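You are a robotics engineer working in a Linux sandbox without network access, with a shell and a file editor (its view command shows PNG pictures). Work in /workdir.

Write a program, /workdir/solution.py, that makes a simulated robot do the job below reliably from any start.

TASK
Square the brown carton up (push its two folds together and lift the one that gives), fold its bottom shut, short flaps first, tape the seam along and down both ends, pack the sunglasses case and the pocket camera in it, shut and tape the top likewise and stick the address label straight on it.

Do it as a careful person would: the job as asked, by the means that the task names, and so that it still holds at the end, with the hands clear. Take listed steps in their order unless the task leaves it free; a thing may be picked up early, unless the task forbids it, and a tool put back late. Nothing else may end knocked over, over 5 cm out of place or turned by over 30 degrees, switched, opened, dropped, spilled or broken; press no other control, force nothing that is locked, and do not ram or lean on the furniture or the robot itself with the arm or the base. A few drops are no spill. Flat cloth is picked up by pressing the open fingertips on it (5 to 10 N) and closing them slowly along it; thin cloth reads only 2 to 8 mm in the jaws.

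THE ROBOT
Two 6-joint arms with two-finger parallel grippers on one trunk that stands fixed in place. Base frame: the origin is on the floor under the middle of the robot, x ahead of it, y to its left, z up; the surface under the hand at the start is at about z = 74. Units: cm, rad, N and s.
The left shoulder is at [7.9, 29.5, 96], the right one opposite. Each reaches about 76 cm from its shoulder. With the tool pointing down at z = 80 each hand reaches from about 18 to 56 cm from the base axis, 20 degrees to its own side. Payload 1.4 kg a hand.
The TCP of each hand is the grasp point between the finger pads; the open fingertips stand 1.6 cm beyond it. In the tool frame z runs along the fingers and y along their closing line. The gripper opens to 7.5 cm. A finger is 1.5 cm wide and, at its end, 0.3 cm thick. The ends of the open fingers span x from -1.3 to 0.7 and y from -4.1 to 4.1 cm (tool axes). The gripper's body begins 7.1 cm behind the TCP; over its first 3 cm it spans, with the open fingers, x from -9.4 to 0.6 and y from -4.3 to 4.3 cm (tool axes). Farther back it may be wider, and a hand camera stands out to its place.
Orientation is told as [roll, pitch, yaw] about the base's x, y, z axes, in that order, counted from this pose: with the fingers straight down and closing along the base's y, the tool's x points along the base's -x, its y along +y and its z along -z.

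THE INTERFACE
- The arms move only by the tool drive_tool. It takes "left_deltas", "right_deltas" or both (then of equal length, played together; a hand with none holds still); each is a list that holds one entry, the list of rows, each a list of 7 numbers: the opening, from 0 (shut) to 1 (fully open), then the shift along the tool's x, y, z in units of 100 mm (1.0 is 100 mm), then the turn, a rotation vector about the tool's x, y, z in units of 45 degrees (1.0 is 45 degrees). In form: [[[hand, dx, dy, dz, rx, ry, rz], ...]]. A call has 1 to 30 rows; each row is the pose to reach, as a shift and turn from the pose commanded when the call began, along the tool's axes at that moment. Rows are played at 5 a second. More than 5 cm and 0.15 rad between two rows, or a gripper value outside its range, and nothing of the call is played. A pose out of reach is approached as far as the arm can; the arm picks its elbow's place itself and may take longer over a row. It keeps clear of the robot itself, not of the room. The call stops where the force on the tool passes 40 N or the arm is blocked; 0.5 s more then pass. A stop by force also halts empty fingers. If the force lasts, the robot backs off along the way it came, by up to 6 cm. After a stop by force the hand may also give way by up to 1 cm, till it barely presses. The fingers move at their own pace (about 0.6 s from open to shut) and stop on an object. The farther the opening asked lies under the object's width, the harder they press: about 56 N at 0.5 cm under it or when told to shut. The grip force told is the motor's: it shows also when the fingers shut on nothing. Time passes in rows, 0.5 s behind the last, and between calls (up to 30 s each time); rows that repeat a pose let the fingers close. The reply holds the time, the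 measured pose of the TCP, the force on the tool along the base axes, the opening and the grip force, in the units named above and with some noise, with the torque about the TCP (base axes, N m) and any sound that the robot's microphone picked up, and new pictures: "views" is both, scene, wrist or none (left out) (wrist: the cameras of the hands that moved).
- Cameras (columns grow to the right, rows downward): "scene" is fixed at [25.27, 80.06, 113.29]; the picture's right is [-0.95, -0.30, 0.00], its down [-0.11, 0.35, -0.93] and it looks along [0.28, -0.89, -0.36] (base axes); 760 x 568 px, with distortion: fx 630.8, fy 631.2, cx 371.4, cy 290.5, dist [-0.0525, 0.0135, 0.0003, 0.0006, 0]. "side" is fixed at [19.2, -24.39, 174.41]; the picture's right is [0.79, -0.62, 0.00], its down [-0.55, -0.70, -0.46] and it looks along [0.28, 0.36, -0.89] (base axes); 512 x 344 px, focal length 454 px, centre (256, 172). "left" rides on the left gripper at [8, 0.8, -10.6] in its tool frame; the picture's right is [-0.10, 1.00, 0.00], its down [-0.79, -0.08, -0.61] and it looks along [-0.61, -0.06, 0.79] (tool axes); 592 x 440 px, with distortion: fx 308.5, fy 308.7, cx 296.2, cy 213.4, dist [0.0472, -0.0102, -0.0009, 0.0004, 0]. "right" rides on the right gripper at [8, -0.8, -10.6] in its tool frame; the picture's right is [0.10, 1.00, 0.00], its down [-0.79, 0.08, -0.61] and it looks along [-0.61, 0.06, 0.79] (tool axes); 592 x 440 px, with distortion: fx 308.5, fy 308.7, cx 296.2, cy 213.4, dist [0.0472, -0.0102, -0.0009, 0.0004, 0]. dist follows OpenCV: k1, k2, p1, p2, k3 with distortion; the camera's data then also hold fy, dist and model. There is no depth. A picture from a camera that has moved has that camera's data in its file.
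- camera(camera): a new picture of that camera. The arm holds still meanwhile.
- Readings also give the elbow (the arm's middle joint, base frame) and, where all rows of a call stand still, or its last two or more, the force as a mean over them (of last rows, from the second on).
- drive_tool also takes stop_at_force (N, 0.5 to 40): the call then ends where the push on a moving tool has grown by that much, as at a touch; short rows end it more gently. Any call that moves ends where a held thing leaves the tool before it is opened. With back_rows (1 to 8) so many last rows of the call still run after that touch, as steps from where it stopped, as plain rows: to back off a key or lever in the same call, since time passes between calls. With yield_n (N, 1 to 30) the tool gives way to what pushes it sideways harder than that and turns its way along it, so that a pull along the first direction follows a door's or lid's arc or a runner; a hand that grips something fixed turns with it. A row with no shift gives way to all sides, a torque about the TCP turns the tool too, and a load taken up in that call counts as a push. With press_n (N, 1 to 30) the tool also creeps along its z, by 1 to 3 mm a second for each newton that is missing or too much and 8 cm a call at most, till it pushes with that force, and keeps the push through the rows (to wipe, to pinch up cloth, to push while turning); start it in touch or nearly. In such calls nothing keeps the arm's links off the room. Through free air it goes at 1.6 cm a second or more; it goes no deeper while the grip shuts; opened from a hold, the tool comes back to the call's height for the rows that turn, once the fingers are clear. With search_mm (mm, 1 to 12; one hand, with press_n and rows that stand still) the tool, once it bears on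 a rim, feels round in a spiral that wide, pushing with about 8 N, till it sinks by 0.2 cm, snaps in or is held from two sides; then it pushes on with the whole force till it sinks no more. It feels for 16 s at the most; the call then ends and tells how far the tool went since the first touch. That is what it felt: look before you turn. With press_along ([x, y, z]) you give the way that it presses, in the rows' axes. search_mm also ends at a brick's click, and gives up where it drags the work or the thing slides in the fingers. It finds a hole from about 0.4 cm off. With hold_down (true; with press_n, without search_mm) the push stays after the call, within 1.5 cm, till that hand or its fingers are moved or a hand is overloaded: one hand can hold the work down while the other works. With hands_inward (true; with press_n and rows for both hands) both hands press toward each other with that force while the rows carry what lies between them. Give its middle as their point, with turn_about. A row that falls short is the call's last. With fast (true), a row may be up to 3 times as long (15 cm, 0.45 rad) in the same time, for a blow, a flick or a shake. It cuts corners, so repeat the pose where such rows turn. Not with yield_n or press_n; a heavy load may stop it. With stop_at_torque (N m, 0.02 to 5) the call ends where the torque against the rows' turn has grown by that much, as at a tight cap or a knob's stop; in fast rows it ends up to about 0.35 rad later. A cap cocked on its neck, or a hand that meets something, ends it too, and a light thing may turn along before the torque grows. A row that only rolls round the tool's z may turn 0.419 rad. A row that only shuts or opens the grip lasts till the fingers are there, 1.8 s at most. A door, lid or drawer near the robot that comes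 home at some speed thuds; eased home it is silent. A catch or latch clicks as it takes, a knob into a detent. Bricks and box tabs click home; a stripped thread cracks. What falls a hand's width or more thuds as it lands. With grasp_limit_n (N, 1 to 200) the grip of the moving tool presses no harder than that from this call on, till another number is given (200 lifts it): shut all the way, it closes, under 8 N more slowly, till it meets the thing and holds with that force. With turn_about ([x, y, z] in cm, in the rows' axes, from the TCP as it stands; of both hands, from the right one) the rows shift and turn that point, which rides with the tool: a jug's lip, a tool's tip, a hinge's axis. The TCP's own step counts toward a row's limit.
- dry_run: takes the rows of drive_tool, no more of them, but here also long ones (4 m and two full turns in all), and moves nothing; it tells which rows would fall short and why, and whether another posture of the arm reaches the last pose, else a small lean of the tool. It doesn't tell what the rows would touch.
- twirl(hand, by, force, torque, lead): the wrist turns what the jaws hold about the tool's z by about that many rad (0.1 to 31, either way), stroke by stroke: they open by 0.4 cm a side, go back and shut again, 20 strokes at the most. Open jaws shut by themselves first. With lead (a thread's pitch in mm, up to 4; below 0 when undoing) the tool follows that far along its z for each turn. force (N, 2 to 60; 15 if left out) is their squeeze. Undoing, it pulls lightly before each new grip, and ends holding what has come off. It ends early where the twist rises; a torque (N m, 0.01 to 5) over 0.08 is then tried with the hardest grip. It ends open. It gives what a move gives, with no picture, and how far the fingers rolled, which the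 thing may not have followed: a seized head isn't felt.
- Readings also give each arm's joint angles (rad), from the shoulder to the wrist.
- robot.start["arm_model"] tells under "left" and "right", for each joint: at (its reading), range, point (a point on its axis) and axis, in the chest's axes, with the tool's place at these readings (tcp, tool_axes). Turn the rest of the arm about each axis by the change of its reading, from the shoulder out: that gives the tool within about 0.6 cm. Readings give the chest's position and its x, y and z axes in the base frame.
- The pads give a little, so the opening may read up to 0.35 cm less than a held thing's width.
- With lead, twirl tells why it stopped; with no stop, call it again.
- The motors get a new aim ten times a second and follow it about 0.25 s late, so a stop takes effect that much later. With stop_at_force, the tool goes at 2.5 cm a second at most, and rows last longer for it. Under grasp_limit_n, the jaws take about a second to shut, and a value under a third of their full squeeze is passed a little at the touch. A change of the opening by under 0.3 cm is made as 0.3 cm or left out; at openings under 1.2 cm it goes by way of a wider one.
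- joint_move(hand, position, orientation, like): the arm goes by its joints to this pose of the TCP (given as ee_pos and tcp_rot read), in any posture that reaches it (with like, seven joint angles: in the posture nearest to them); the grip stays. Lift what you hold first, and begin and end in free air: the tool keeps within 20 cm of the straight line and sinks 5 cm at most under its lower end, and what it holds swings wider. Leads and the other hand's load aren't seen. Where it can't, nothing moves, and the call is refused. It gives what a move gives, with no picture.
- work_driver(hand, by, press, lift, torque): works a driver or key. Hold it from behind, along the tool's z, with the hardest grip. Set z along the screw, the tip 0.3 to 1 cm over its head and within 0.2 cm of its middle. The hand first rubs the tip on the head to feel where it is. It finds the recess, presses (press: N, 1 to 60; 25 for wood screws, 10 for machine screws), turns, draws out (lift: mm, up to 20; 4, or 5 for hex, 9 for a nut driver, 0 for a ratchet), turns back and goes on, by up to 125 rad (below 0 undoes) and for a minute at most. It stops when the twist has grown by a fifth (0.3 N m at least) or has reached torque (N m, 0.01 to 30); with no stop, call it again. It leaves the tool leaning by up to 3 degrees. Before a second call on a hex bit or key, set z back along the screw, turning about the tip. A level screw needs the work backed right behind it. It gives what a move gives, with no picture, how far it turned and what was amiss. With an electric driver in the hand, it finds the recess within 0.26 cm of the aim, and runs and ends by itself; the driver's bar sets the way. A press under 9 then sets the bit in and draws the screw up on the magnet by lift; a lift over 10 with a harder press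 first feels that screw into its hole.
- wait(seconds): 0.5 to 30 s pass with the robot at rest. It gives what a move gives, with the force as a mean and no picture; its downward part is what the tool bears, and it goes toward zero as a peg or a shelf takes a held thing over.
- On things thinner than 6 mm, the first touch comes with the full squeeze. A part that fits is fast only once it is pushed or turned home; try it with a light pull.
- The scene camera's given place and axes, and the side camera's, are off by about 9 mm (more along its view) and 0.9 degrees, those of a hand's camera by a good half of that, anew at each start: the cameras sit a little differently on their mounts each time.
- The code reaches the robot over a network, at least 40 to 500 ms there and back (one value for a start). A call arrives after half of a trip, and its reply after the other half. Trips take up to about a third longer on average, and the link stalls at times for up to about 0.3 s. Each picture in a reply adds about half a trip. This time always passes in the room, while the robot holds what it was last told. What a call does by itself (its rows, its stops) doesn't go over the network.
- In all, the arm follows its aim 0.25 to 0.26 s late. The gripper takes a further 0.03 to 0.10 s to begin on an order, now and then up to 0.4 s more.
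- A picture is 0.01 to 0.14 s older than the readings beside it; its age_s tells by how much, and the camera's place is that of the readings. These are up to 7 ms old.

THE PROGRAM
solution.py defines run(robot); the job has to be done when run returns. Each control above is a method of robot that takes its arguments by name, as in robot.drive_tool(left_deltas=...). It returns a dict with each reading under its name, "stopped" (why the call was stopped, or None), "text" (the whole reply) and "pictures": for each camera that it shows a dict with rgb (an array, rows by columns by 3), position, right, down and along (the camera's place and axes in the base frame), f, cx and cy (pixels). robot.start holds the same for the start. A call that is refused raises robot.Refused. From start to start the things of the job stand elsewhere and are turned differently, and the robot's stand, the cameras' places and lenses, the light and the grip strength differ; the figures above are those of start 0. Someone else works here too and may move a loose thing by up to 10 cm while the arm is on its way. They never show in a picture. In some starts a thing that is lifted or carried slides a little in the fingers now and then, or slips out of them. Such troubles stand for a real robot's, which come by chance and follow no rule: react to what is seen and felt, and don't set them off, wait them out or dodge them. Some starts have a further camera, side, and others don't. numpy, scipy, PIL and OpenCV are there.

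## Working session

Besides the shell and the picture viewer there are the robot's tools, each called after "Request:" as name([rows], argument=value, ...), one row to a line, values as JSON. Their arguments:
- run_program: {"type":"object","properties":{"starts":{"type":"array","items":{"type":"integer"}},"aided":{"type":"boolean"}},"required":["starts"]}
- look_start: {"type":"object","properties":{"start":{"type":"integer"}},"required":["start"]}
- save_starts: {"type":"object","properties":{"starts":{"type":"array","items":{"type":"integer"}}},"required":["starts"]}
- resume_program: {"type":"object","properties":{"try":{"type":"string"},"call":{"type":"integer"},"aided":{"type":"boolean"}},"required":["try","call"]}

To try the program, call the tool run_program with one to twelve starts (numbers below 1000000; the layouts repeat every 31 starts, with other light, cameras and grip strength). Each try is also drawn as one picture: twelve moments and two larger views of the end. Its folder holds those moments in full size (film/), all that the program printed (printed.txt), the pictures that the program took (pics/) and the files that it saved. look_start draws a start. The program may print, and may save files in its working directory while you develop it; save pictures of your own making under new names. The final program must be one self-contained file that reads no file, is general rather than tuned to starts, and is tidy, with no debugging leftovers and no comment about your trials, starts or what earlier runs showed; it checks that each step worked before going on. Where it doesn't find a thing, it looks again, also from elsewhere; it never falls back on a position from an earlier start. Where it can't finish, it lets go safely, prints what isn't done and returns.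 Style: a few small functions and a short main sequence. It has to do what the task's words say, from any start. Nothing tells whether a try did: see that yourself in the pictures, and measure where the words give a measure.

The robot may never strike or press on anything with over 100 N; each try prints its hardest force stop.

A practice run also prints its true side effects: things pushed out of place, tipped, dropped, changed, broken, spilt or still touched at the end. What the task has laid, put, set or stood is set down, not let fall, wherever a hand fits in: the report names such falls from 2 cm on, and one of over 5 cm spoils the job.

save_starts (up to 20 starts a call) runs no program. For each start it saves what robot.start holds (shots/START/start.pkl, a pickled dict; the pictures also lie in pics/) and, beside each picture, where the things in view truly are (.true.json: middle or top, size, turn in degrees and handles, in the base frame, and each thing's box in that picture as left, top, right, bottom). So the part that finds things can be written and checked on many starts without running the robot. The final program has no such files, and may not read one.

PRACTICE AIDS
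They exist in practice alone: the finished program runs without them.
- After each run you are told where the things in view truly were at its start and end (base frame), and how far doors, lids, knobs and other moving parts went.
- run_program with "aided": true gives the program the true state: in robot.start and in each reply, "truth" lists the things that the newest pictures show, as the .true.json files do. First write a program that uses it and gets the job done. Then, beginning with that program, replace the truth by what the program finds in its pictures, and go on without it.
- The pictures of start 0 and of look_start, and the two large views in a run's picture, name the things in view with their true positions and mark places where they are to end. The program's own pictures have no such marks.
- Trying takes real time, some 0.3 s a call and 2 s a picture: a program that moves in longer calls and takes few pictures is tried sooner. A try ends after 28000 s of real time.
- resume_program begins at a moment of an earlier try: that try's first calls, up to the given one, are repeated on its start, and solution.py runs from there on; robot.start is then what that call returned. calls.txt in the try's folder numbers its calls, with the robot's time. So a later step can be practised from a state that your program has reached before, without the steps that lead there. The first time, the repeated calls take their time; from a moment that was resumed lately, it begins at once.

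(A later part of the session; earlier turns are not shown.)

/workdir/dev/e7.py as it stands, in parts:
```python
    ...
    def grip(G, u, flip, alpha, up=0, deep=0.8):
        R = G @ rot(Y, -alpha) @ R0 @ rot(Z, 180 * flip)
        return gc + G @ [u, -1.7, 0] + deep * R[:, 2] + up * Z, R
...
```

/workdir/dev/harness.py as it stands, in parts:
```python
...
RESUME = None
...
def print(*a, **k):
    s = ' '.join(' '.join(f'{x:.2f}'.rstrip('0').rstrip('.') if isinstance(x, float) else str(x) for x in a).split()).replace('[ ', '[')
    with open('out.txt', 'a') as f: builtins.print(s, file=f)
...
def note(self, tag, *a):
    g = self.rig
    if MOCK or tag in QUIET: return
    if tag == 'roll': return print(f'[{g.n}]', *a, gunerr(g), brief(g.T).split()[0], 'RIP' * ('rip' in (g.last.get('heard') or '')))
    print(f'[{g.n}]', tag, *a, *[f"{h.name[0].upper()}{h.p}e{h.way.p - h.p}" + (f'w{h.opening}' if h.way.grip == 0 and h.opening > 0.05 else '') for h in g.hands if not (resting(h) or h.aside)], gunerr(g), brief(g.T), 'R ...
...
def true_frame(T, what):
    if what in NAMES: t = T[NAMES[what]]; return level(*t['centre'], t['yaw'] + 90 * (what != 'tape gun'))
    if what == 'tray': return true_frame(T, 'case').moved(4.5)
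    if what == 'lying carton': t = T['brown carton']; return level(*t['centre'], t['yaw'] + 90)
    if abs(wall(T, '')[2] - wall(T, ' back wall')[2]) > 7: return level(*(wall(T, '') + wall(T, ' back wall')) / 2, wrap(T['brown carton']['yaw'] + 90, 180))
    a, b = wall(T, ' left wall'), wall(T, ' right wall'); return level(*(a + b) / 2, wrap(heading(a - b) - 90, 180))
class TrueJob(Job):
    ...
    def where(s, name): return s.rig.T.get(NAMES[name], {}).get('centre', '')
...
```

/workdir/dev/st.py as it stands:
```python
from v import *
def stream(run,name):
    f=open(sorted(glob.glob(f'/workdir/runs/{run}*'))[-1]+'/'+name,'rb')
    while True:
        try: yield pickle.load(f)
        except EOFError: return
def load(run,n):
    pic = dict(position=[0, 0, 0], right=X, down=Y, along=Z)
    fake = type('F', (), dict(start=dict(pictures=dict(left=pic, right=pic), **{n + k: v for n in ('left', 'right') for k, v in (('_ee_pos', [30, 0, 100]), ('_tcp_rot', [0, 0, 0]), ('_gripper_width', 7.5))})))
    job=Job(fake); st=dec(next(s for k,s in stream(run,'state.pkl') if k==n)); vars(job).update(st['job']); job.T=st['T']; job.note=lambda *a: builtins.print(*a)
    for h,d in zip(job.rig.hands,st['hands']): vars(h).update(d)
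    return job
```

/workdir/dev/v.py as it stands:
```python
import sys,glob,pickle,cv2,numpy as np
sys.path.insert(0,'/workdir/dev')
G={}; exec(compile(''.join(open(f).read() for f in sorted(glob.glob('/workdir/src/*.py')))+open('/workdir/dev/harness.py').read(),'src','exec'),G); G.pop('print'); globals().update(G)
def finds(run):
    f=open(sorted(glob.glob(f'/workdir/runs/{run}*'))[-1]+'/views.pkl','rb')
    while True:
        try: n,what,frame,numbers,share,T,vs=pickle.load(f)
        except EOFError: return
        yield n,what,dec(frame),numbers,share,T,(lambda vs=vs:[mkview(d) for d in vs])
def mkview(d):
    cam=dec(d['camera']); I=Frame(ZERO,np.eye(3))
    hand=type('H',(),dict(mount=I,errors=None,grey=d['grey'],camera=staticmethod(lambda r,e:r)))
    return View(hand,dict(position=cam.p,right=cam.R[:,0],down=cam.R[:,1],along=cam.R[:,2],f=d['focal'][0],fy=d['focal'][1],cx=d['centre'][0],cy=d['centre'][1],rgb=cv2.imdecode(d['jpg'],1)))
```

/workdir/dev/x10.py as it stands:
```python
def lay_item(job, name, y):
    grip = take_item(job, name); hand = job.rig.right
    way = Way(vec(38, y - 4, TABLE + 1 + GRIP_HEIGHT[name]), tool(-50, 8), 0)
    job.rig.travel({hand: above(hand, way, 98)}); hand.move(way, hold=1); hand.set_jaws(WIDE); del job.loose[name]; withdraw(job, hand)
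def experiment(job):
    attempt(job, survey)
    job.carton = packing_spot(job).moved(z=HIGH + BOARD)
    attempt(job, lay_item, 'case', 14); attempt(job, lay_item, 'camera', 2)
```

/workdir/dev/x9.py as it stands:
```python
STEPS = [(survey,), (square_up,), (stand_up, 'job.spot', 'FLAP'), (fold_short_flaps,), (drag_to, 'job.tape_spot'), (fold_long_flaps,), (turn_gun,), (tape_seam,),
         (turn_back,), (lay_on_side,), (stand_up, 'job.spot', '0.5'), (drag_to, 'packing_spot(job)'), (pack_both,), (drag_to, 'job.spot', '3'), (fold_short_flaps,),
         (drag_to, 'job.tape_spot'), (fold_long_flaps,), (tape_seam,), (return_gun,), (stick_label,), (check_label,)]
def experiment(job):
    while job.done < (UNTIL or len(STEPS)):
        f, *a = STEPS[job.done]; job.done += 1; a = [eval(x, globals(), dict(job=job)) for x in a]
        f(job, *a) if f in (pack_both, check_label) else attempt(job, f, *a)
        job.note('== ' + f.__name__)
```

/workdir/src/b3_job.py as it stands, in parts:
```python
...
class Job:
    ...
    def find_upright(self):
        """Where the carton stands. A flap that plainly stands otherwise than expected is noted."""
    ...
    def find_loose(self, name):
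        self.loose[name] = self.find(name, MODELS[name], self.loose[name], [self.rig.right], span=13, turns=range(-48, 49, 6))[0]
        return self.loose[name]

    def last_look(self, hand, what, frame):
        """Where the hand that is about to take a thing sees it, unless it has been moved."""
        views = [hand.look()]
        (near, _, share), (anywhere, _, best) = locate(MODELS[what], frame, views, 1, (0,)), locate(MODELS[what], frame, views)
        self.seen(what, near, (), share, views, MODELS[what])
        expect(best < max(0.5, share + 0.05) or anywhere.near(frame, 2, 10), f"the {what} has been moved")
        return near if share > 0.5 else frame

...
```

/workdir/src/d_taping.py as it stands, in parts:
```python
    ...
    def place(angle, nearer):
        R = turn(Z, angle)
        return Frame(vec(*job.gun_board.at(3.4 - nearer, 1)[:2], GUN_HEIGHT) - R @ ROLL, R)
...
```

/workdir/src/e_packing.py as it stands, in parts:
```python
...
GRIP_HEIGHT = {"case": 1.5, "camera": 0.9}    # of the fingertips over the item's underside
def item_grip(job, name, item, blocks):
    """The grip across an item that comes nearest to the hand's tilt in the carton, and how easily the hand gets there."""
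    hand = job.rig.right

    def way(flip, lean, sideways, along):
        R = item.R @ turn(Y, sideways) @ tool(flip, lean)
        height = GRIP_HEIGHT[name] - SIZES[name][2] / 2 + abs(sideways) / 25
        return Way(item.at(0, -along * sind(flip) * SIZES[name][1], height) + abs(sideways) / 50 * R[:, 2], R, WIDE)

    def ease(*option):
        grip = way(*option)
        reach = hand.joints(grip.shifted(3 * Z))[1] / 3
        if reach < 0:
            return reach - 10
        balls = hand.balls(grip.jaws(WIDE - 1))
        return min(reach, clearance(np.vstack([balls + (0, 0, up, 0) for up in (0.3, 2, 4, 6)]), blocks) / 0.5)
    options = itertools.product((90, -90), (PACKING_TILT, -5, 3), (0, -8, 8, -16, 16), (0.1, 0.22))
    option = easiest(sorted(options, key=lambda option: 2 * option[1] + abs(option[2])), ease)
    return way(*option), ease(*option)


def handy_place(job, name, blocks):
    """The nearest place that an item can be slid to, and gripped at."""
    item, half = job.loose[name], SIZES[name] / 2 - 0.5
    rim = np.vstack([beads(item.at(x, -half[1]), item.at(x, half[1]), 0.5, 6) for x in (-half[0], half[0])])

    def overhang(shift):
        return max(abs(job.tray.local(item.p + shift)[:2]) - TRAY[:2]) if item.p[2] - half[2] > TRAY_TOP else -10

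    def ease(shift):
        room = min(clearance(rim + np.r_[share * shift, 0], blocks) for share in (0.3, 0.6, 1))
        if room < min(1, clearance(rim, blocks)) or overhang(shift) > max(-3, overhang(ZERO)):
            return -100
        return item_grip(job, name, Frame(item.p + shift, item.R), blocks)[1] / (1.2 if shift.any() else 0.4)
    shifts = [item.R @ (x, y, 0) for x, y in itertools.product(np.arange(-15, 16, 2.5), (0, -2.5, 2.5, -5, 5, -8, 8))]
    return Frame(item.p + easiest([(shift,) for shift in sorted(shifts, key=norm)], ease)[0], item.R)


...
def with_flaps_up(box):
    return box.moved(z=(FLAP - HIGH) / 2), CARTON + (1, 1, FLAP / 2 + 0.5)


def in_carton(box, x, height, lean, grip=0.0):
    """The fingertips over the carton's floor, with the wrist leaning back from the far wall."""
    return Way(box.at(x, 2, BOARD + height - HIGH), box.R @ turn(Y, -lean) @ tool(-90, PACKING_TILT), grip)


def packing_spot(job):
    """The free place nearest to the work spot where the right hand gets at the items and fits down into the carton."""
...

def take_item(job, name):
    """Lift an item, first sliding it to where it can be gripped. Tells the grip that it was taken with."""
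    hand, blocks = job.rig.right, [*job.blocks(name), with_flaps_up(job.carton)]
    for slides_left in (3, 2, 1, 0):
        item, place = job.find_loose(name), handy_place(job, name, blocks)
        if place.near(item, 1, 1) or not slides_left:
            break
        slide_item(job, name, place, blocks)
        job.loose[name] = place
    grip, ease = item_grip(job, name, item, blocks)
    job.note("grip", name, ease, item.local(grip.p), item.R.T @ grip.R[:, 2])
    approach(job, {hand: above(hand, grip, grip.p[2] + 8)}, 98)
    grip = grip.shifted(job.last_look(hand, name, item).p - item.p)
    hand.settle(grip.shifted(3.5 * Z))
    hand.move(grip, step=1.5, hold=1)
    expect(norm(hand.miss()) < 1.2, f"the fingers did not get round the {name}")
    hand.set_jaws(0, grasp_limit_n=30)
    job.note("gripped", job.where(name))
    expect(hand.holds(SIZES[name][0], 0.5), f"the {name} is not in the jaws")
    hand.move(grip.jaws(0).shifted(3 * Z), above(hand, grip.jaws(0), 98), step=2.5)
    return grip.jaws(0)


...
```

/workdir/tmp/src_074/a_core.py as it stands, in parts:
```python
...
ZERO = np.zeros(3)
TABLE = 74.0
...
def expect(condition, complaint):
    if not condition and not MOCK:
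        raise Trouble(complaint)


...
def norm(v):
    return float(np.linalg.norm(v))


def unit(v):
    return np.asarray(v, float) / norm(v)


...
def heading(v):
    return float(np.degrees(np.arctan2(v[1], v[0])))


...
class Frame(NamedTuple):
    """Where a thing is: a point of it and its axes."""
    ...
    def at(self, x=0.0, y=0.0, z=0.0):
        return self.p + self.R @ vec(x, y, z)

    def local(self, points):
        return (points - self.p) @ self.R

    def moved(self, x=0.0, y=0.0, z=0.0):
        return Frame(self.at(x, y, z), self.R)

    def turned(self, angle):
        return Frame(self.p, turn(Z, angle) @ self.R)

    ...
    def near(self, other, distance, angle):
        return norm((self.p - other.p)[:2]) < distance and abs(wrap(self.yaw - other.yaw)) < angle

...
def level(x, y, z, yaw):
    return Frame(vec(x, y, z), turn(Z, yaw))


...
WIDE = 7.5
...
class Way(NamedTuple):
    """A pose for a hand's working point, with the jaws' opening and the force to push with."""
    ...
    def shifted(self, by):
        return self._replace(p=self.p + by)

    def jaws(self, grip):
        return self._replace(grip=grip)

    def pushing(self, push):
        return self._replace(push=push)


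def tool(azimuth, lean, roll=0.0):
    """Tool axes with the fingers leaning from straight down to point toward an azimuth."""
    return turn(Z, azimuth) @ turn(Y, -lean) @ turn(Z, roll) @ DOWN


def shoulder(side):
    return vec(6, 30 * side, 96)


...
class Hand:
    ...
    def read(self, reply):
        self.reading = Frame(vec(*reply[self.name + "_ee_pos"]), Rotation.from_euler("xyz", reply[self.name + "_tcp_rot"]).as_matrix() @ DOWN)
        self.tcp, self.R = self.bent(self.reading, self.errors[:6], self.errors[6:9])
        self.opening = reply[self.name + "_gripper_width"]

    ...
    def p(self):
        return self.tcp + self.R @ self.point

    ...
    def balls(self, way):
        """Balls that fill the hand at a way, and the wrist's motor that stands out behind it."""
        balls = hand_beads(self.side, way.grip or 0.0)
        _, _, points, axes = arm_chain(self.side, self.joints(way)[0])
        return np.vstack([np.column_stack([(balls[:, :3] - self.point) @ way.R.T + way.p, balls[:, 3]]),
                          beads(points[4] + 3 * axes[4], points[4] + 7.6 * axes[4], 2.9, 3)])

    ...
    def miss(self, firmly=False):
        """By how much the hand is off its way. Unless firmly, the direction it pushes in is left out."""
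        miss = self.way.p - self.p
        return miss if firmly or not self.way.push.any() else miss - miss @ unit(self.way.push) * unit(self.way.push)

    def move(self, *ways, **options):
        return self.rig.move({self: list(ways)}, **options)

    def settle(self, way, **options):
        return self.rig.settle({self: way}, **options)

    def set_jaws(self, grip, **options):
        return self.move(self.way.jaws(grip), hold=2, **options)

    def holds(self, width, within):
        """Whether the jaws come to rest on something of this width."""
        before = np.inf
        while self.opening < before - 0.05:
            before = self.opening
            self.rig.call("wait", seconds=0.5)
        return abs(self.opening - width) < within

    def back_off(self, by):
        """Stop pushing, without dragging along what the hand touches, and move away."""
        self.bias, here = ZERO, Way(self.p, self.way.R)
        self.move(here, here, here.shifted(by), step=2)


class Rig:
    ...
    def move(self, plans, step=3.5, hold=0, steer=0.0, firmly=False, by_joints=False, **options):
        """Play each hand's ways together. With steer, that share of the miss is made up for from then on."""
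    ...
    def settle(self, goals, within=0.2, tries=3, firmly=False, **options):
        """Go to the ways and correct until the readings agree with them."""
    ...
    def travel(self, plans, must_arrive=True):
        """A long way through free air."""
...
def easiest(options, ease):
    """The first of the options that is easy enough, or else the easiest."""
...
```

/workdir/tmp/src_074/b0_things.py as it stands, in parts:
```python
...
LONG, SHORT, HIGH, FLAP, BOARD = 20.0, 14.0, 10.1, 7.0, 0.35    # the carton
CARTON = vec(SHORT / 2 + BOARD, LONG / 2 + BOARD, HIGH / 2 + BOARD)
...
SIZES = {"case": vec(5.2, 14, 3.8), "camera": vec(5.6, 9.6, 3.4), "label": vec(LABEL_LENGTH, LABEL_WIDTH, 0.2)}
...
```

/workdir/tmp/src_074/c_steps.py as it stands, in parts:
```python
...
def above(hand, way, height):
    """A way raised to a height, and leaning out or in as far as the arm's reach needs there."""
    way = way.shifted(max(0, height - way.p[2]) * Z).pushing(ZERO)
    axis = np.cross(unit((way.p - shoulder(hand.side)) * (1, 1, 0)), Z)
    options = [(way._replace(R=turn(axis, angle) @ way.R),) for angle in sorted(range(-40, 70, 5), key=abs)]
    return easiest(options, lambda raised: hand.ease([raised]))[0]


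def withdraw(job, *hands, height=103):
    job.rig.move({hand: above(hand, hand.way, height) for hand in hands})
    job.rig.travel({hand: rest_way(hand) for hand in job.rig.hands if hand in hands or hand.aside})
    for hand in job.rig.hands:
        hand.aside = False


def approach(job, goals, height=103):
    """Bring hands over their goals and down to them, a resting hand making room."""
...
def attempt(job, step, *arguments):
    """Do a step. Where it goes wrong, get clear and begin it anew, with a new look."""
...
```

View /workdir/tmp/m.png

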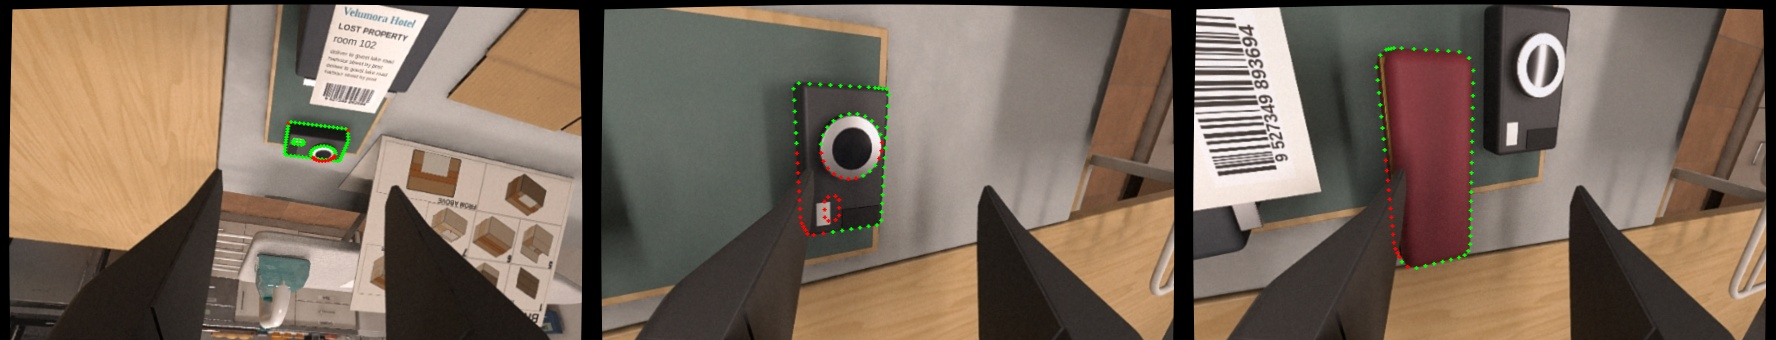

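```bash
cd /workdir && python3 - <<'E'
import sys; sys.path.insert(0,'/workdir/dev'); from ed import *
f='src/e_packing.py'
fn(f,'slide_item','''
def slide_item(job, name, place, blocks):
    """Press the fingertips on an item and draw it along, as far as they stay on it."""
    hand, item = job.rig.right, job.loose[name]
    points = np.linspace(item.p, place.p, int(norm(place.p - item.p) / 3) + 2) + SIZES[name][2] / 2 * Z

    def path(aside, roll):
        tools = [tool(heading(item.p - shoulder(hand.side)) + aside, lean, roll) for lean in range(10, 56, 5)]
        return [easiest([(Way(p, R, 0),) for R in tools], lambda way: hand.ease([way.shifted(-Z)], blocks))[0] for p in points]
    ways = path(*easiest(itertools.product((0, 15, -15, 30, -30), (0, -90, 90)), lambda *option: hand.ease(path(*option), blocks)))
    job.note("slide", name, item.local(place.p), hand.ease(ways, blocks), ways[0].R[:, 2], ways[0].R[:, 0], ways[-1].R[:, 2])
    approach(job, {hand: above(hand, ways[0], ways[0].p[2] + 5)}, 98)
    hand.settle(ways[0].shifted(1.5 * Z))
    for way in [ways[0].pushing(-9 * Z), *(way.pushing(3 * unit(place.p - item.p) - 9 * Z) for way in ways[1:])]:
        hand.move(way, step=1, hold=1)
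        job.note("slid", job.where(name))
        if hand.miss()[2] > 1.5:
            break
    hand.back_off(5 * Z - 3 * hand.R[:, 2])
    withdraw(job, hand)
''')
E
Q=calibrated dev/mk x10.py && TAGS="slide" dev/mock 0 23 10 | cut -c1-200; Q=calibrated dev/mk x10.py 075_start31 100; dev/r 075_start31 93 103; sed -n 95,104p runs/075_start31/calls.txt | cut -c1-80
```

```text
23 slide camera [2.5 0.  0. ] 1.0 [ 0.4  0.1 -0.9] [-0.2  1.  -0. ] [ 0.3  0.1 -0.9]
0 slide case [0. 5. 0.] 1.0 [ 0.4  0.4 -0.8] [-0.6 -0.6 -0.6] [ 0.4  0.4 -0.8]
10 slide camera [-0.  -2.5  0. ] 1.0 [ 0.4  0.2 -0.9] [-0.8 -0.4 -0.4] [ 0.3  0.1 -0.9]
0 slide camera [10.  5.  0.] 0.9 [ 0.7  0.4 -0.6] [-0.5  0.9 -0. ] [ 0.4  0.2 -0.9]
calls 41 seconds 85.0
take_item r.reach 2 0:0.8@1688 10:1.9@1688
take_item r.things 3 0:-0.8@1689 10:-0.2@1689 23:-0.2@1689
[93] gripped [65.3, -19.0, 77.3] R[65.2 -17.7 77.2]e[-0.2 -0. -0.1]w5.54 C[47.4,25.4,74.2]y-90t0 lw=2
[103] seen camera [72.4 -13.5] -174 q72 err[-0. -0.2]0
95 142.1 s drive_tool
96 145.3 s drive_tool
97 148.2 s drive_tool
98 149.7 s drive_tool
99 151.8 s drive_tool
100 155.1 s drive_tool
101 157.5 s drive_tool
102 158.7 s wait
103 158.8 s camera
104 161.5 s drive_tool
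```

```bash
cd /workdir && python3 - <<'E'
s=open('dev/x10.py').read()
s=s[:s.index('def experiment')]+'''def experiment(job):
    if not RESUME:
        attempt(job, survey)
        job.carton = packing_spot(job).moved(z=HIGH + BOARD)
    for name, y in (('case', 14), ('camera', 2)):
        if name in job.loose: attempt(job, lay_item, name, y)
'''
open('dev/x10.py','w').write(s)
E
Q=calibrated dev/mk x10.py 075_start31 100 && echo ok
```

```text
ok
```

Request:
resume_program(try="075_start31", call=100, aided=true)

```text
start 31: the program ran to its end; ended at 322 s after 103 calls; force stops 0; side effects: none; picture: runs/076_start31/film.png
truly, at the start (base frame, cm): brown carton middle [47.4, 25.4, 74.2], turned -90.0 degrees; sunglasses case middle [64.2, -14.2, 77.1], turned 96.0 degrees; brown carton inside top [42.9, 25.4, 81.3], turned -90.0 degrees; pocket camera middle [72.4, -13.3, 76.9], turned 96.0 degrees; address label middle [52.4, -15.5, 82.7], turned 96.0 degrees; brown carton front bottom flap middle [38.7, 25.4, 74.2], turned to 0.0 degrees (shut 90.0, open 0.0); brown carton left bottom flap middle [39.1, 28.4, 74.8], turned to 0.0 degrees (shut 90.0, open 0.0); brown carton back bottom flap middle [38.7, 11.4, 75.1], turned to 0.0 degrees (shut 90.0, open 0.0); brown carton left wall middle [47.4, 28.4, 74.8], turned to 2.0 degrees (shut 90.0, open 0.0); brown carton back wall middle [47.4, 11.4, 75.1], turned to 178.0 degrees (shut 90.0, open 0.0); brown carton left top flap middle [55.6, 28.4, 74.8], turned to 0.0 degrees (shut 90.0, open 0.0); brown carton front top flap middle [56.0, 25.4, 74.2], turned to 0.0 degrees (shut 90.0, open 0.0); brown carton back top flap middle [56.0, 11.4, 75.1], turned to 0.0 degrees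 (shut 90.0, open 0.0); brown carton right top flap middle [55.6, 8.4, 74.4], turned to -0.0 degrees (shut 90.0, open 0.0); blue tape gun middle [51.2, 46.6, 78.1], turned 6.0 degrees; label feeder middle [49.9, -15.8, 78.9], turned 96.0 degrees
truly, at the end (base frame, cm): brown carton middle [47.4, 25.4, 74.5], turned -90.0 degrees; sunglasses case middle [38.8, 9.2, 76.9], turned 129.0 degrees; brown carton inside top [42.9, 25.2, 81.7], turned -90.0 degrees; pocket camera middle [64.9, -18.0, 76.9], turned 95.0 degrees; address label middle [52.4, -15.5, 82.7], turned 96.0 degrees; brown carton back bottom flap middle [38.7, 11.4, 74.9], turned to 0.4 degrees (shut 90.0, open 0.0); brown carton front bottom flap middle [38.8, 25.4, 74.5], turned to 0.1 degrees (shut 90.0, open 0.0); brown carton right bottom flap middle [39.1, 8.4, 74.2], turned to -0.0 degrees (shut 90.0, open 0.0); brown carton left bottom flap middle [39.2, 28.4, 75.3], turned to -0.0 degrees (shut 90.0, open 0.0); label feeder middle [49.8, -15.8, 78.9], turned 96.0 degrees; brown carton back wall middle [47.3, 11.4, 74.9], turned to 178.0 degrees (shut 90.0, open 0.0); brown carton right wall middle [47.3, 8.4, 74.2], turned to 2.0 degrees (shut 90.0, open 0.0); brown carton left wall middle [47.4, 28.4, 75.3], turned to 2.0 degrees (shut 90.0, open 0.0)
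truly, parts that move: brown carton front bottom flap turns from 90 (shut) to 0 (open) degrees: 0 at the start, 0 to 0.1 on the way, 0.1 at the end; brown carton left bottom flap turns from 90 (shut) to 0 (open) degrees: 0 at the start, 0 to 0 on the way, -0 at the end; brown carton back bottom flap turns from 90 (shut) to 0 (open) degrees: 0 at the start, 0 to 0.4 on the way, 0.4 at the end; brown carton left wall turns from 90 (shut) to 0 (open) degrees: 2 at the start, 2 to 2 on the way, 2 at the end; brown carton back wall turns from 90 (shut) to 0 (open) degrees: 178 at the start, 178 to 178 on the way, 178 at the end; brown carton left top flap turns from 90 (shut) to 0 (open) degrees: 0 at the start, 0 to 0 on the way, -0 at the end; brown carton front top flap turns from 90 (shut) to 0 (open) degrees: 0 at the start, 0 to 0 on the way, 0 at the end; brown carton back top flap turns from 90 (shut) to 0 (open) degrees: 0 at the start, 0 to 0 on the way, 0 at the end
```

```bash
cd /workdir && dev/o 200 | sed 's/ C\[.*//' | cut -c1-130
```

```text
# 076_start31
[103] seen camera [72.4 -13.5] -173 q78 err[-0. -0.2]1
[104] slide camera [10. 5. 0.] 0.99 [0.7 0.4 -0.6] [-0.5 0.9 -0. ] [0.4 0.2 -0.9]
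[108] slid [72.4, -13.3, 76.9] R[72.2 -13.7 78.1]e[0.2 0.2 0.5]
[109] slid [71.4, -13.9, 76.9] R[70. -15.1 77.9]e[0. -0. 0.7]
[110] slid [69.0, -15.3, 76.9] R[67.1 -16.9 77.2]e[0.6 0.3 1.4]
[111] slid [66.7, -16.8, 76.9] R[64.8 -18.4 77.2]e[0.6 0.2 1.4]
[112] slid [64.5, -18.3, 76.9] R[62.5 -19.8 77.3]e[0.5 0.1 1.3]
[118] seen camera [64.3 -18.5] -171 q60 err[-0.1 -0.2]3
[121] seen camera [64.3 -18.4] -173 q64 err[-0.1 -0.1]1
[122] grip camera 0.38 [-0.1 -1. -0.5] [-0.3 -0.2 -0.9]
[125] seen camera [64.1 -18.4] -173 q95 err[-0.3 -0.1]1
lay_item: the fingers did not get round the camera
[129] TROUBLE R[64.9 -17.2 78.9]e[-0.8 -0.1 -2.4]
[134] STOP None ["right hand out of reach, approached as far as the arm can: row 4 (row 4: the arm can't take that pose from this 
[144] seen camera [64.2 -18.5] -173 q66 err[-0.2 -0.2]1
[145] grip camera 0.59 [-0.1 -1. -0.5] [-0.3 -0.2 -0.9]
[148] seen camera [64.1 -18.3] -173 q79 err[-0.3 0. ]1
lay_item: the fingers did not get round the camera
[150] TROUBLE R[64.8 -17.2 78.8]e[-0.8 -0. -2.4]
[160] seen camera [64.3 -18.4] -172 q62 err[-0.1 -0.2]2
[163] seen camera [64.2 -18.2] -173 q62 err[-0.2 -0. ]1
[164] grip camera 0.46 [-0.1 -1. -0.5] [-0.3 -0.2 -0.9]
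[167] seen camera [64.1 -18.2] -173 q82 err[-0.3 -0. ]1
lay_item: the fingers did not get round the camera
[169] TROUBLE R[65.4 -16.9 78.9]e[-1.3 -0.3 -2.4]
[172] STOP None ["right hand out of reach, approached as far as the arm can: row 2 (row 2: the arm can't take that pose from this 
[180] seen camera [64.3 -18.3] -173 q59 err[-0. -0.2]1
[183] seen camera [64.3 -18.2] -174 q62 err[-0. -0.1]0
[184] grip camera 0.6 [-0.1 -1. -0.5] [-0.3 -0.2 -0.9]
[187] seen camera [64.1 -18.2] -173 q88 err[-0.2 -0.1]1
lay_item: the fingers did not get round the camera
[191] TROUBLE R[65.4 -16.9 79.2]e[-1.3 -0.3 -2.7]
[194] STOP None ["right hand out of reach, approached as far as the arm can: row 2 (row 2: the arm can't take that pose from this 
| <run_path>.Trouble: the fingers did not get round the camera | raise Trouble(complaint) | File "solution.py", line 27, in expect
```

```bash
cd /workdir/dev && cat > g8.py <<'E'
from st import *
for run,n in (('074_start31',475),('076',129),('076',150),('076',169),('076',191),('075_start31',93),('075_start54',117),('074_start54',486)):
    job=load(run,n); h=job.rig.right; L=true_frame(job.T,'label'); L=Frame(L.p+job.gauge,L.R); F=Frame(h.tcp,h.R)
    if L.local(job.tray.p)[0]>0: L=L.turned(180)
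    C=true_frame(job.T,'camera'); C=Frame(C.p+job.gauge,C.R)
    print(run,n,job.gauge,'feeder err',job.feeder.p-L.p,'edge',F.local(L.at(-5.7,-3.8)),F.local(L.at(-5.7,3.8)),'tips in cam',C.local(F.at(0,3.9,1.6)),C.local(F.at(0,-3.9,1.6)), next(r['right_contact_force'] for k,r in stream(run,'replies.pkl') if k==n))
E
python3 g8.py; cd ..; dev/ti 076 123 131 right camera label; dev/ti 076 146 151 right camera label
```

```text
074_start31 475 [-0.3  0.2 -0.2] feeder err [ 0.1 -0.3  0.2] edge [-5.4  6.4 -2.7] [ 1.7  6.3 -5.4] tips in cam [10.2 -0.1  1. ] [2.8 0.  3.5] [5.5, 1.7, 4.5]
076 129 [0. 0. 0.] feeder err [-0.2 -0.1 -0. ] edge [ 8.1 -4.8 -2.3] [ 0.7 -4.9 -4.2] tips in cam [-4.3 -1.   3.3] [ 3.1 -1.   0.7] [-1.3, -0.7, 5.9]
076 150 [0. 0. 0.] feeder err [-0.2 -0.1 -0. ] edge [ 8.1 -4.9 -2.3] [ 0.7 -4.9 -4.1] tips in cam [-4.2 -1.   3.1] [ 3.2 -0.9  0.7] [2.6, -1.9, 7.7]
076 169 [0. 0. 0.] feeder err [-0.2 -0.1 -0. ] edge [ 7.9 -5.3 -2.5] [ 0.5 -5.4 -4.4] tips in cam [-4.8 -1.2  3.2] [ 2.6 -1.2  0.7] [3.4, -1.5, 7.8]
076 191 [0. 0. 0.] feeder err [-0.2 -0.1 -0. ] edge [ 7.7 -5.4 -2.5] [ 0.3 -5.4 -4.3] tips in cam [-4.9 -1.1  3.7] [ 2.4 -1.2  0.9] [3.4, -0.6, 5.0]
075_start31 93 [0. 0. 0.] feeder err [-0.2 -0.1 -0. ] edge [ 8.3 -5.4 -4. ] [ 0.9 -4.9 -5.6] tips in cam [3.9 3.9 1.4] [11.4  3.3 -0.8] [0.3, -0.2, 0.3]
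075_start54 117 [0. 0. 0.] feeder err [ 0.4 -0.3 -0. ] edge [ 7.4 -4.1  3. ] [ 0.1 -4.   0.9] tips in cam [-4.5 -0.2  5.9] [ 3.2 -0.5  5.1] [-2.1, -8.1, 26.8]
074_start54 486 [ 0.4  0.3 -0.2] feeder err [ 0.  -0.6  0.2] edge [ 4.1 -1.7  1.3] [-3.5 -1.6  1.5] tips in cam [8.9 0.4 5.7] [16.7  0.3  5.6] [-0.2, -2.0, 20.1]
123 t200 [ 63.  -17.4  99.9]F[-6  0 -2]w7.42 [64.4,-18.3,76.9]y96t0 [52.4,-15.5,82.7]y96t0  
124 t202 [ 63.5 -17.6  86.5]F[-1 -1  0]w7.42 [64.4,-18.3,76.9]y96t0 [52.4,-15.5,82.7]y96t0  
126 t203 [ 63.9 -17.5  82.3]F[-4  0 -1]w7.42 [64.4,-18.3,76.9]y96t0 [52.4,-15.5,82.7]y96t0  
127 t204 [ 64.  -17.5  81.8]F[3 0 1]w7.42 [64.4,-18.3,76.9]y96t0 [52.4,-15.5,82.7]y96t0  
128 t205 [ 64.  -17.5  81.8]F[2 0 1]w7.42 [64.4,-18.3,76.9]y96t0 [52.4,-15.5,82.7]y96t0  
129 t206 [ 64.5 -17.5  80.7]F[-1 -1  6]w7.42 [64.4,-18.3,76.9]y96t0 [52.4,-15.5,82.7]y96t0  
130 t208 [ 64.5 -17.5  80.8]F[ 2 -2  5]w7.42 [64.4,-18.3,76.9]y96t0 [52.4,-15.5,82.7]y96t0  
131 t209 [ 64.5 -17.5  80.8]F[1 0 6]w7.42 [64.4,-18.3,76.9]y96t0 [52.4,-15.5,82.7]y96t0  
146 t236 [ 62.9 -17.9  99.6]F[-6  0 -2]w7.42 [64.4,-18.3,76.9]y96t0 [52.4,-15.5,82.7]y96t0  
147 t237 [ 63.3 -18.   86.4]F[0 0 0]w7.42 [64.4,-18.3,76.9]y96t0 [52.4,-15.5,82.7]y96t0  
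149 t239 [ 63.9 -17.6  81.8]F[-5  0 -1]w7.42 [64.4,-18.3,76.9]y96t0 [52.4,-15.5,82.7]y96t0  
150 t240 [ 64.4 -17.5  80.7]F[ 3 -2  8]w7.42 [64.4,-18.2,76.9]y96t0 [52.4,-15.5,82.7]y96t0  
151 t241 [ 64.4 -17.5  80.7]F[ 3 -2  7]w7.42 [64.4,-18.2,76.9]y96t0 [52.4,-15.5,82.7]y96t0  
```

```bash
cd /workdir && python3 - <<'E'
import sys; sys.path.insert(0,'/workdir/dev'); from ed import *
f='src/e_packing.py'
sub(f,'balls = hand.balls(grip.jaws(WIDE - 1))','balls = hand.balls(grip)')
sub(f,'(0.1, 0.22))','(0.1, 0.22, 0))')
sub(f,'(0, -2.5, 2.5, -5, 5, -8, 8)','(0, -3, 3, -6, 6, -9, 9)')
sub(f,'max(-3, overhang(ZERO))','max(-2, overhang(ZERO))')
sub(f,'hand.miss()[2] > 1.5:','hand.miss()[2] > 2.2:')
sub(f,'(1.2 if shift.any() else 0.4)','(1 if shift.any() else 0.35)')
E
Q=calibrated dev/mk x10.py && time TAGS="spot slide grip" dev/mock 0 5 9 10 11 23 24 25 28 12 2>&1 | sort -s -n -k1,1 | grep -E "^[0-9]+ (spot|slide|grip)|Trace|File" | awk '{n=$1; $1=""; a[n]=a[n] " |" $0} END{for(i in a) print i a[i]}' | sed 's/\[ /[/g; s/grip //g' | cut -c1-400
```

```text
0 | spot [0. 0. 0.] 35.0 5.5 | slide case [2.5 6. 0. ] 1.0 [0.4 0.4 -0.8] [-0.6 -0.6 -0.6] [0.4 0.4 -0.9] | case 2.3 [-0.1 -0.1 -0.1] [-0.3 -0.2 -0.9] | slide camera [10. 6. 0.] 0.9 [0.7 0.4 -0.6] [-0.5 0.9 -0. ] [0.4 0.2 -0.9] | camera 1.1 [-0.1 -1. -0.5] [-0.3 -0.2 -0.9]
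5 | spot [0. 0. 0.] 35.0 5.9 | case 1.8 [0. -1.4 -0.4] [-0. -0.2 -1. ] | camera 1.1 [-0.1 -0.9 -0.5] [-0.3 0.1 -1. ]
9 | spot [0. 0. 0.] 35.0 6.7 | case 1.8 [-0. -1.4 -0.4] [-0. -0.2 -1. ] | camera 0.5 [-0.1 -0.1 -0.5] [-0.3 -0.2 -0.9]
10 | spot [0. 0. 0.] 35.0 2.2 | case 0.5 [-0. -3.1 -0.2] [-0.1 0.1 -1. ] | slide camera [0. -3. 0.] 1.0 [0.4 0.2 -0.9] [-0.8 -0.4 -0.4] [0.3 0.1 -0.9] | camera 1.1 [-0.1 -2.1 -0.5] [-0.3 0.1 -1. ]
11 | spot [0. 2. 0.] 35.0 6.4 | case 1.9 [0. -3.1 -0.4] [0. 0.1 -1. ] | camera 1.1 [-0.1 -2.1 -0.5] [-0.3 0.1 -1. ]
12 | spot [2. 4. 0.] 35.0 1.4 | case 1.8 [-0. -1.4 -0.4] [-0. -0.2 -1. ] | camera 1.4 [0. -1. -0.8] [-0. -0.2 -1. ]
23 | spot [0. 0. 0.] 35.0 5.8 | case 0.7 [0. -3.1 -0.4] [-0. -0.1 -1. ] | slide camera [2.5 0. 0. ] 1.0 [0.4 0.1 -0.9] [-0.2 1. -0. ] [0.3 0.1 -0.9] | camera 1.1 [-0.1 -1. -0.5] [-0.3 -0.2 -0.9]
24 | spot [0. 0. 0.] 35.0 6.6 | case 1.8 [-0. -1.4 -0.4] [-0. -0.2 -1. ] | camera 1.7 [-0. -1. -0.6] [-0.1 -0.2 -1. ]
25 | spot [0. 0. 0.] 35.0 6.6 | case 1.8 [-0. -1.4 -0.4] [-0. -0.2 -1. ] | camera 1.5 [-0. -1. -0.6] [-0.1 -0.2 -1. ]
28 | spot [2. 6. 0.] 45.0 2.6 | case 1.8 [-0. -1.4 -0.4] [-0. -0.2 -1. ] | camera 2.6 [0. -1. -0.8] [-0. -0.2 -1. ]
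real	0m6.160s
user	0m11.333s
sys	0m0.136s
```

```bash
cd /workdir && python3 - <<'E'
import sys; sys.path.insert(0,'/workdir/dev'); from ed import *
f='src/e_packing.py'
s=open('/workdir/'+f).read()
s=s[:s.index('def take_item')]+'''def grip_item(job, name):
    """Take an item in the jaws, first sliding it to where it can be gripped. Tells the grip."""
    hand, blocks = job.rig.right, [*job.blocks(name), with_flaps_up(job.carton)]
    for slides_left in (3, 2, 1, 0):
        item, place = job.find_loose(name), handy_place(job, name, blocks)
        if place.near(item, 1, 1) or not slides_left:
            break
        slide_item(job, name, place, blocks)
        job.loose[name] = place
    grip, ease = item_grip(job, name, item, blocks)
    job.note("grip", name, ease, item.local(grip.p), item.R.T @ grip.R[:, 2])
    approach(job, {hand: above(hand, grip, grip.p[2] + 8)}, 98)
    grip = grip.shifted(job.last_look(hand, name, item).p - item.p)
    hand.settle(grip.shifted(3.5 * Z))
    hand.move(grip, step=1.5, hold=1)
    expect(norm(hand.miss()) < 1.2, f"the fingers did not get round the {name}")
    hand.set_jaws(0, grasp_limit_n=30)
    job.note("gripped", job.where(name))
    expect(hand.holds(SIZES[name][0], 0.6), f"the {name} is not in the jaws")
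    return grip.jaws(0)


def way_into_carton(hand, box):
    return [*(above(hand, in_carton(box, 0.5, 10, 8), TABLE + HIGH + up) for up in (FLAP + 7, 4)), in_carton(box, 0.7, 8, 8)]


def lower_item(job, name, x, lean):
    """Bring an item down to the carton's floor, holding it so lightly at the end that it lies down level."""
    hand, (over, *ways) = job.rig.right, way_into_carton(job.rig.right, job.carton)
    job.rig.travel({hand: over})
    hand.settle(over)
    job.note("over")
    for way, squeeze in zip(ways + [in_carton(job.carton, x, GRIP_HEIGHT[name] + up, lean) for up in (4.4, 0.2)], (30, 30, 30, 7)):
        hand.move(way, step=1.2, hold=2, steer=0.3, grasp_limit_n=squeeze)
        job.note("down", job.where(name))
        expect(hand.miss()[2] > -2.2, f"the {name} did not go down into the carton")


def leave_carton(job):
    hand = job.rig.right
    hand.move(*(way.jaws(None) for way in way_into_carton(hand, job.carton)[::-1] if way.p[2] > hand.p[2] - 1), step=2)


def pack(job, name, x, lean):
    """Set an item down on the carton's floor. If it does not get there, lay it back."""
    hand, box = job.rig.right, job.find_upright()
    grip = grip_item(job, name)
    try:
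        hand.move(grip.shifted(3 * Z), above(hand, grip, grip.p[2] + 8), above(hand, grip, 98), step=2.5)
        lower_item(job, name, x, lean)
    except Trouble:
        over_carton = (abs(box.local(hand.p)) < CARTON)[:2].all()
        if hand.holds(SIZES[name][0], 1):
            if over_carton:
                leave_carton(job)
            job.rig.travel({hand: above(hand, grip, 98)})
            hand.move(above(hand, grip, grip.p[2] + 8), grip.shifted(3 * Z), grip, step=2, hold=1)
            raise
        if not over_carton:
            raise
    hand.set_jaws(SIZES[name][0] + 0.7)
    del job.loose[name]
    job.note("released", job.where(name))
    hand.move(in_carton(box, x, max(5.5, hand.p[2] - TABLE), lean, None), step=2)
    hand.set_jaws(2)
    leave_carton(job)
    withdraw(job, hand)


def pack_case(job):
    pack(job, "case", 0.5, 10)


def pack_camera(job):
    """Draw the case to the near wall, and set the camera down beside it."""
    hand, box = job.rig.right, job.find_upright()
    over, *ways = way_into_carton(hand, box)
    approach(job, {hand: over}, 98)
    places = ((1.5, 5.5, 10), (4.8, 5.5, 20), (4.8, 2.5, 20), (-1.2, 2.5, 6), (-0.5, 5.5, 6))
    hand.move(*ways, *(in_carton(box, *place) for place in places), step=1.2)
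    job.note("slid", job.where("case"))
    leave_carton(job)
    withdraw(job, hand)
    pack(job, "camera", 3.3, 17)
'''
open('/workdir/'+f,'w').write(s)
sub('dev/x9.py',"(pack_both,),","(pack_case,), (pack_camera,),")
sub('dev/x9.py',"f in (pack_both, check_label)","f in (check_label,)")
E
for r in 40 56 53 55 39; do echo "## $r"; n=$(grep "== return_gun" runs/074_start$r/out.txt | sed 's/^\[\([0-9]*\)\].*/\1/'); dev/r 074_start$r $n $((n+45)) 200 | sed 's/ C\[\([^ ]*\) .*/ C[\1/' | cut -c1-170; done
```

```text
## 40
[851] == return_gun C[45.1,-4.1,79.2]y-128t90
[854] seen label [46. -25.2] 173 q76 err[0.1 -0.3]1
[858] seen carton [38.9 0.8] -36 [6. 92. 92. 109. 87.] q59 err[0.1 0.2]2
[861] seen carton [38.9 0.6] -36 [-3. 89. 84. 105. 93.] q81 err[0.1 0. ]2
[862] plan left 105 90 25 10 1 25 20 2 -126 C[45.1,-4.1,79.2]y-128t90
[869] at label [46.4, -25.2, 82.7] y82.0 t0 [82.6, 82.8] L[51.8 -22.3 90.1]e[-1.1 -1.4 -7.3] C[45.9,-4.9,79.1]y-128t77
[870] pinched [46.4, -25.2, 82.7] y82.0 t0 [82.6, 82.8] L[52.1 -22.3 90.6]e[-1.4 -1.5 -6. ] C[46.1,-5.1,79.0]y-129t76
[871] lifted [46.4, -25.2, 82.7] y82.0 t0 [82.6, 82.8] L[49. -23. 95.2]e[1.6 -0.7 3.8] C[45.0,-6.4,79.2]y-132t90
[877] seen hanging [41.2 0.1] -127 [-0. -0. 0. 1. -0. 4.] q7 err[2.1 1.4]-85
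stick_label: the label is not in the jaws
[877] TROUBLE L[41.7 3.9 94.7]e[0.1 0.1 0.1] C[45.0,-6.4,79.2]y-132t90
[887] seen label [46. -25.1] 173 q79 err[0.1 -0.3]1
[891] seen carton [39.2 -1.2] -40 [6. 90. 92. 100. 87.] q62 err[0.2 0.1]2
[894] seen carton [39.1 -1.4] -40 [-2. 89. 85. 109. 92.] q83 err[0.1 -0.1]1
[895] plan right -60 -90 35 30 0.7 35 0 2 50 C[45.0,-6.4,79.2]y-132t90
## 56
[828] == return_gun C[44.3,-3.6,79.2]y-130t90
[831] seen label [39.8 -29. ] -179 q80 err[-0.1 -0.2]0
[835] seen carton [38.2 0.8] -39 [5. 94. 92. 111. 86.] q76 err[0.2 0.2]-0
[835] plan left 90 90 15 0 1.4 25 20 2 -129 C[44.3,-3.6,79.2]y-130t90
[838] STOP stopped in row 2 (left hand): the arm was blocked (forearm on something outside); the commanded pose is now the measured one []
stick_label: stopped in row 2 (left hand): the arm was blocked (forearm on something outside); the commanded pose is now the measured one
[838] TROUBLE L[44.7 -25. 91.3]e[0. 0. 0.] C[45.7,-4.6,79.2]y-128t90
[848] seen label [39.8 -29. ] -179 q79 err[-0.1 -0.2]0
[852] seen carton [39.3 -0.5] -37 [5. 92. 91. 95. 87.] q77 err[0.1 0.2]1
[852] plan left 90 90 15 10 1.4 25 20 2 -127 C[45.7,-4.6,79.2]y-128t90
[859] at label [40.6, -28.5, 82.7] y91.0 t0 [82.6, 82.8] L[44.2 -26.2 84.6]e[-0.1 -0.8 -1.8] C[46.3,-4.4,79.2]y-125t90
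[860] pinched [40.6, -28.5, 82.7] y91.0 t0 [82.6, 82.8] L[44.6 -26.7 84.9]e[-0.5 -0.3 -0.6] C[46.3,-4.4,79.2]y-125t90
[861] lifted [40.6, -28.5, 82.7] y91.0 t0 [82.6, 82.8] L[44. -25.7 94.4]e[0.1 -1.2 4.6] C[46.1,-4.1,79.2]y-126t90
[868] seen hanging [41.5 -1.3] -128 [0. 0. -0. 1. 0. 4.] q7 err[2. -0.9]88
stick_label: the label is not in the jaws
[868] TROUBLE L[42.2 2.9 95.4]e[0. -0.1 0.1] C[46.1,-4.1,79.2]y-126t90
## 53
[823] == return_gun C[39.8,-2.2,79.2]y-136t90
[826] seen label [31.1 -28.1] -156 q32 err[0.1 -0.4]0
[828] seen label [31.1 -28.1] -156 q31 err[0.1 -0.4]-0
[830] seen label [31.1 -28.1] -156 q33 err[0.1 -0.4]-0
[832] seen label [31.1 -28.1] -156 q33 err[0.1 -0.4]0
[834] seen label [31.1 -28.1] -156 q33 err[0.1 -0.4]0
[836] seen label [31.1 -28.1] -156 q32 err[0.1 -0.4]-0
[838] seen label [31.2 -28.1] -156 q31 err[0.1 -0.4]-0
stick_label: the label was not found
[838] TROUBLE L[27.2 35.7 106.7]e[0. -0. 0.1] R[27.7 -26.2 106.8]e[-0. 0. 0.] C[39.8,-2.2,79.2]y-136t90
[847] seen label [31.1 -28.1] -156 q33 err[0.1 -0.4]0
[849] seen label [31.1 -28.1] -156 q33 err[0.1 -0.4]0
[851] seen label [31.1 -28.1] -156 q33 err[0.1 -0.4]0
[853] seen label [31.1 -28.1] -156 q32 err[0.1 -0.4]0
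[855] seen label [31.1 -28.1] -156 q32 err[0.1 -0.4]0
[857] seen label [31.1 -28.1] -156 q31 err[0.1 -0.3]-0
[859] seen label [31.1 -28.1] -156 q32 err[0.1 -0.4]-0
stick_label: the label was not found
[859] TROUBLE L[27.1 35.7 106.8]e[0.1 0. 0. ] R[27.7 -26.2 106.8]e[-0.1 0. 0. ] C[39.8,-2.2,79.2]y-136t90
[868] seen label [31.1 -28.1] -156 q29 err[0.1 -0.4]-0
## 55
[802] == return_gun C[44.3,-3.3,79.2]y-128t90
[805] seen label [38. -27.9] -154 q78 err[-0.2 -0.3]0
[809] seen carton [38. 1.2] -38 [6. 90. 89. 106. 87.] q65 err[0.2 0.3]0
[809] plan left 60 90 15 10 1.4 25 0 -2 -128 C[44.3,-3.3,79.2]y-128t90
[816] at label [38.9, -27.5, 82.7] y116.0 t0 [82.6, 82.8] L[41. -24.2 83.2]e[0.2 -0.2 -0.4] C[44.3,-3.3,79.2]y-128t90
[817] pinched [38.8, -27.6, 83.4] y116.0 t0 [82.7, 84.2] L[41.2 -24.3 83.9]e[0.1 -0.1 0.4] C[44.4,-3.2,79.2]y-128t90
[818] lifted [39.8, -26.5, 91.8] y124.0 t37 [88.1, 95.5] L[41.5 -23.9 95.3]e[-0.3 -0.5 3.7] C[44.4,-3.2,79.2]y-128t90
[823] seen hanging [36.8 3.6] -130 [-0. -0. -0. -10. 9. -0.] q55 err[-1.1 2.6]89
[823] hanging [37.4, 4.1, 90.8] y149.0 t41 [87.1, 94.6] -6.54 41.54 L[37.3 7.2 94. ]e[0.1 -0.1 -0.1] C[44.4,-3.2,79.2]y-128t90
[826] lay [36.5, 1.1, 89.1] y143.0 t41 [85.4, 92.8] L[36.6 4. 92.3]e[-0.1 0.1 -0.2] C[44.4,-3.2,79.2]y-128t90
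[827] lay [36.6, 1.5, 87.9] y142.0 t38 [84.4, 91.4] L[36.9 4.7 90.8]e[0. 0.2 0.1] C[44.4,-3.2,79.2]y-128t90
[828] lay [36.7, 1.8, 87.3] y139.0 t31 [84.4, 90.1] L[37.1 5.4 89.5]e[0.1 0.1 0.1] C[44.4,-3.2,79.2]y-128t90
[829] lay [36.8, 2.1, 86.6] y139.0 t23 [84.4, 88.8] L[37.4 6. 88.3]e[0. 0.1 0. ] C[44.4,-3.2,79.2]y-128t90
[830] lay [36.8, 2.4, 86.0] y139.0 t15 [84.4, 87.5] L[37.4 6.4 86.9]e[0. -0. 0.] C[44.4,-3.2,79.2]y-128t90
[833] pressed [36.7, 2.4, 86.0] y138.0 t21 [84.4, 87.5] L[37.4 6.4 86.9]e[0.1 -0. -0. ] C[44.4,-3.2,79.2]y-128t90
[835] let go [36.9, 2.6, 84.5] y138.0 t0 [84.5, 84.5] L[36.7 9.1 86.8]e[-0.2 0.1 0.1] C[44.4,-3.2,79.2]y-128t90
## 39
[788] == return_gun C[49.8,7.6,79.2]y-132t90
[791] seen label [62.7 -12.1] 2 q83 err[0.2 -0.9]0
[795] seen carton [44.9 12.8] -40 [6. 95. 91. 105. 93.] q69 err[-0.1 -0. ]2
[795] plan right 0 -90 15 0 1.4 25 0 2 50 C[49.8,7.6,79.2]y-132t90
[801] at label [61.7, -11.8, 82.7] y-88.0 t0 [82.6, 82.8] R[58.4 -12.2 83. ]e[-0.1 -0.1 -0.2] C[49.8,7.6,79.2]y-132t90
[802] pinched [61.8, -11.8, 83.2] y-88.0 t0 [82.7, 83.7] R[58.4 -12.2 83. ]e[-0.1 -0.1 0.4] C[49.8,7.6,79.2]y-132t90
[803] lifted [61.1, -11.9, 96.4] y-88.0 t28 [94.0, 98.9] R[58.3 -12.1 98.2]e[-0. -0.1 0.8] C[49.8,7.6,79.2]y-132t90
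[810] seen hanging [46.1 10.8] 50 [0. 0. -0. -1. 1. -0.] q64 err[1.1 -1.9]-89
[810] hanging [44.6, 10.5, 91.2] y-42.0 t39 [87.8, 94.5] -0.81 36.66 R[43.8 7.8 93.9]e[0.1 0.1 -0. ] C[49.8,7.6,79.2]y-132t90
[813] lay [46.0, 12.1, 88.5] y-42.0 t39 [85.2, 91.9] R[45.1 9.5 91.3]e[0. -0.1 -0.2] C[49.8,7.6,79.2]y-132t90
[814] lay [45.6, 11.8, 87.6] y-42.0 t37 [84.5, 90.8] R[44.8 9. 90.3]e[-0. -0.1 -0.2] C[49.8,7.6,79.2]y-132t90
[815] lay [45.4, 11.5, 87.0] y-42.0 t28 [84.5, 89.6] R[44.3 8.4 88.9]e[0.1 0. -0.1] C[49.8,7.6,79.2]y-132t90
[816] lay [45.4, 11.4, 86.4] y-42.0 t20 [84.5, 88.3] R[44.1 8.1 87.7]e[0. -0. -0.1] C[49.8,7.6,79.2]y-132t90
[817] lay [45.4, 11.3, 85.7] y-42.0 t11 [84.5, 87.0] R[44. 7.9 86.4]e[-0. 0. -0.] C[49.8,7.6,79.2]y-132t90
[820] pressed [45.5, 11.3, 85.8] y-42.0 t15 [84.4, 87.1] R[44.1 7.9 86.5]e[-0.1 -0. -0.1] C[49.8,7.6,79.2]y-132t90
[822] let go [45.3, 11.1, 84.8] y-42.0 t7 [84.4, 85.1] R[42. 5.6 85.7]e[0. 0. 0.6] C[49.8,7.6,79.2]y-132t90
```

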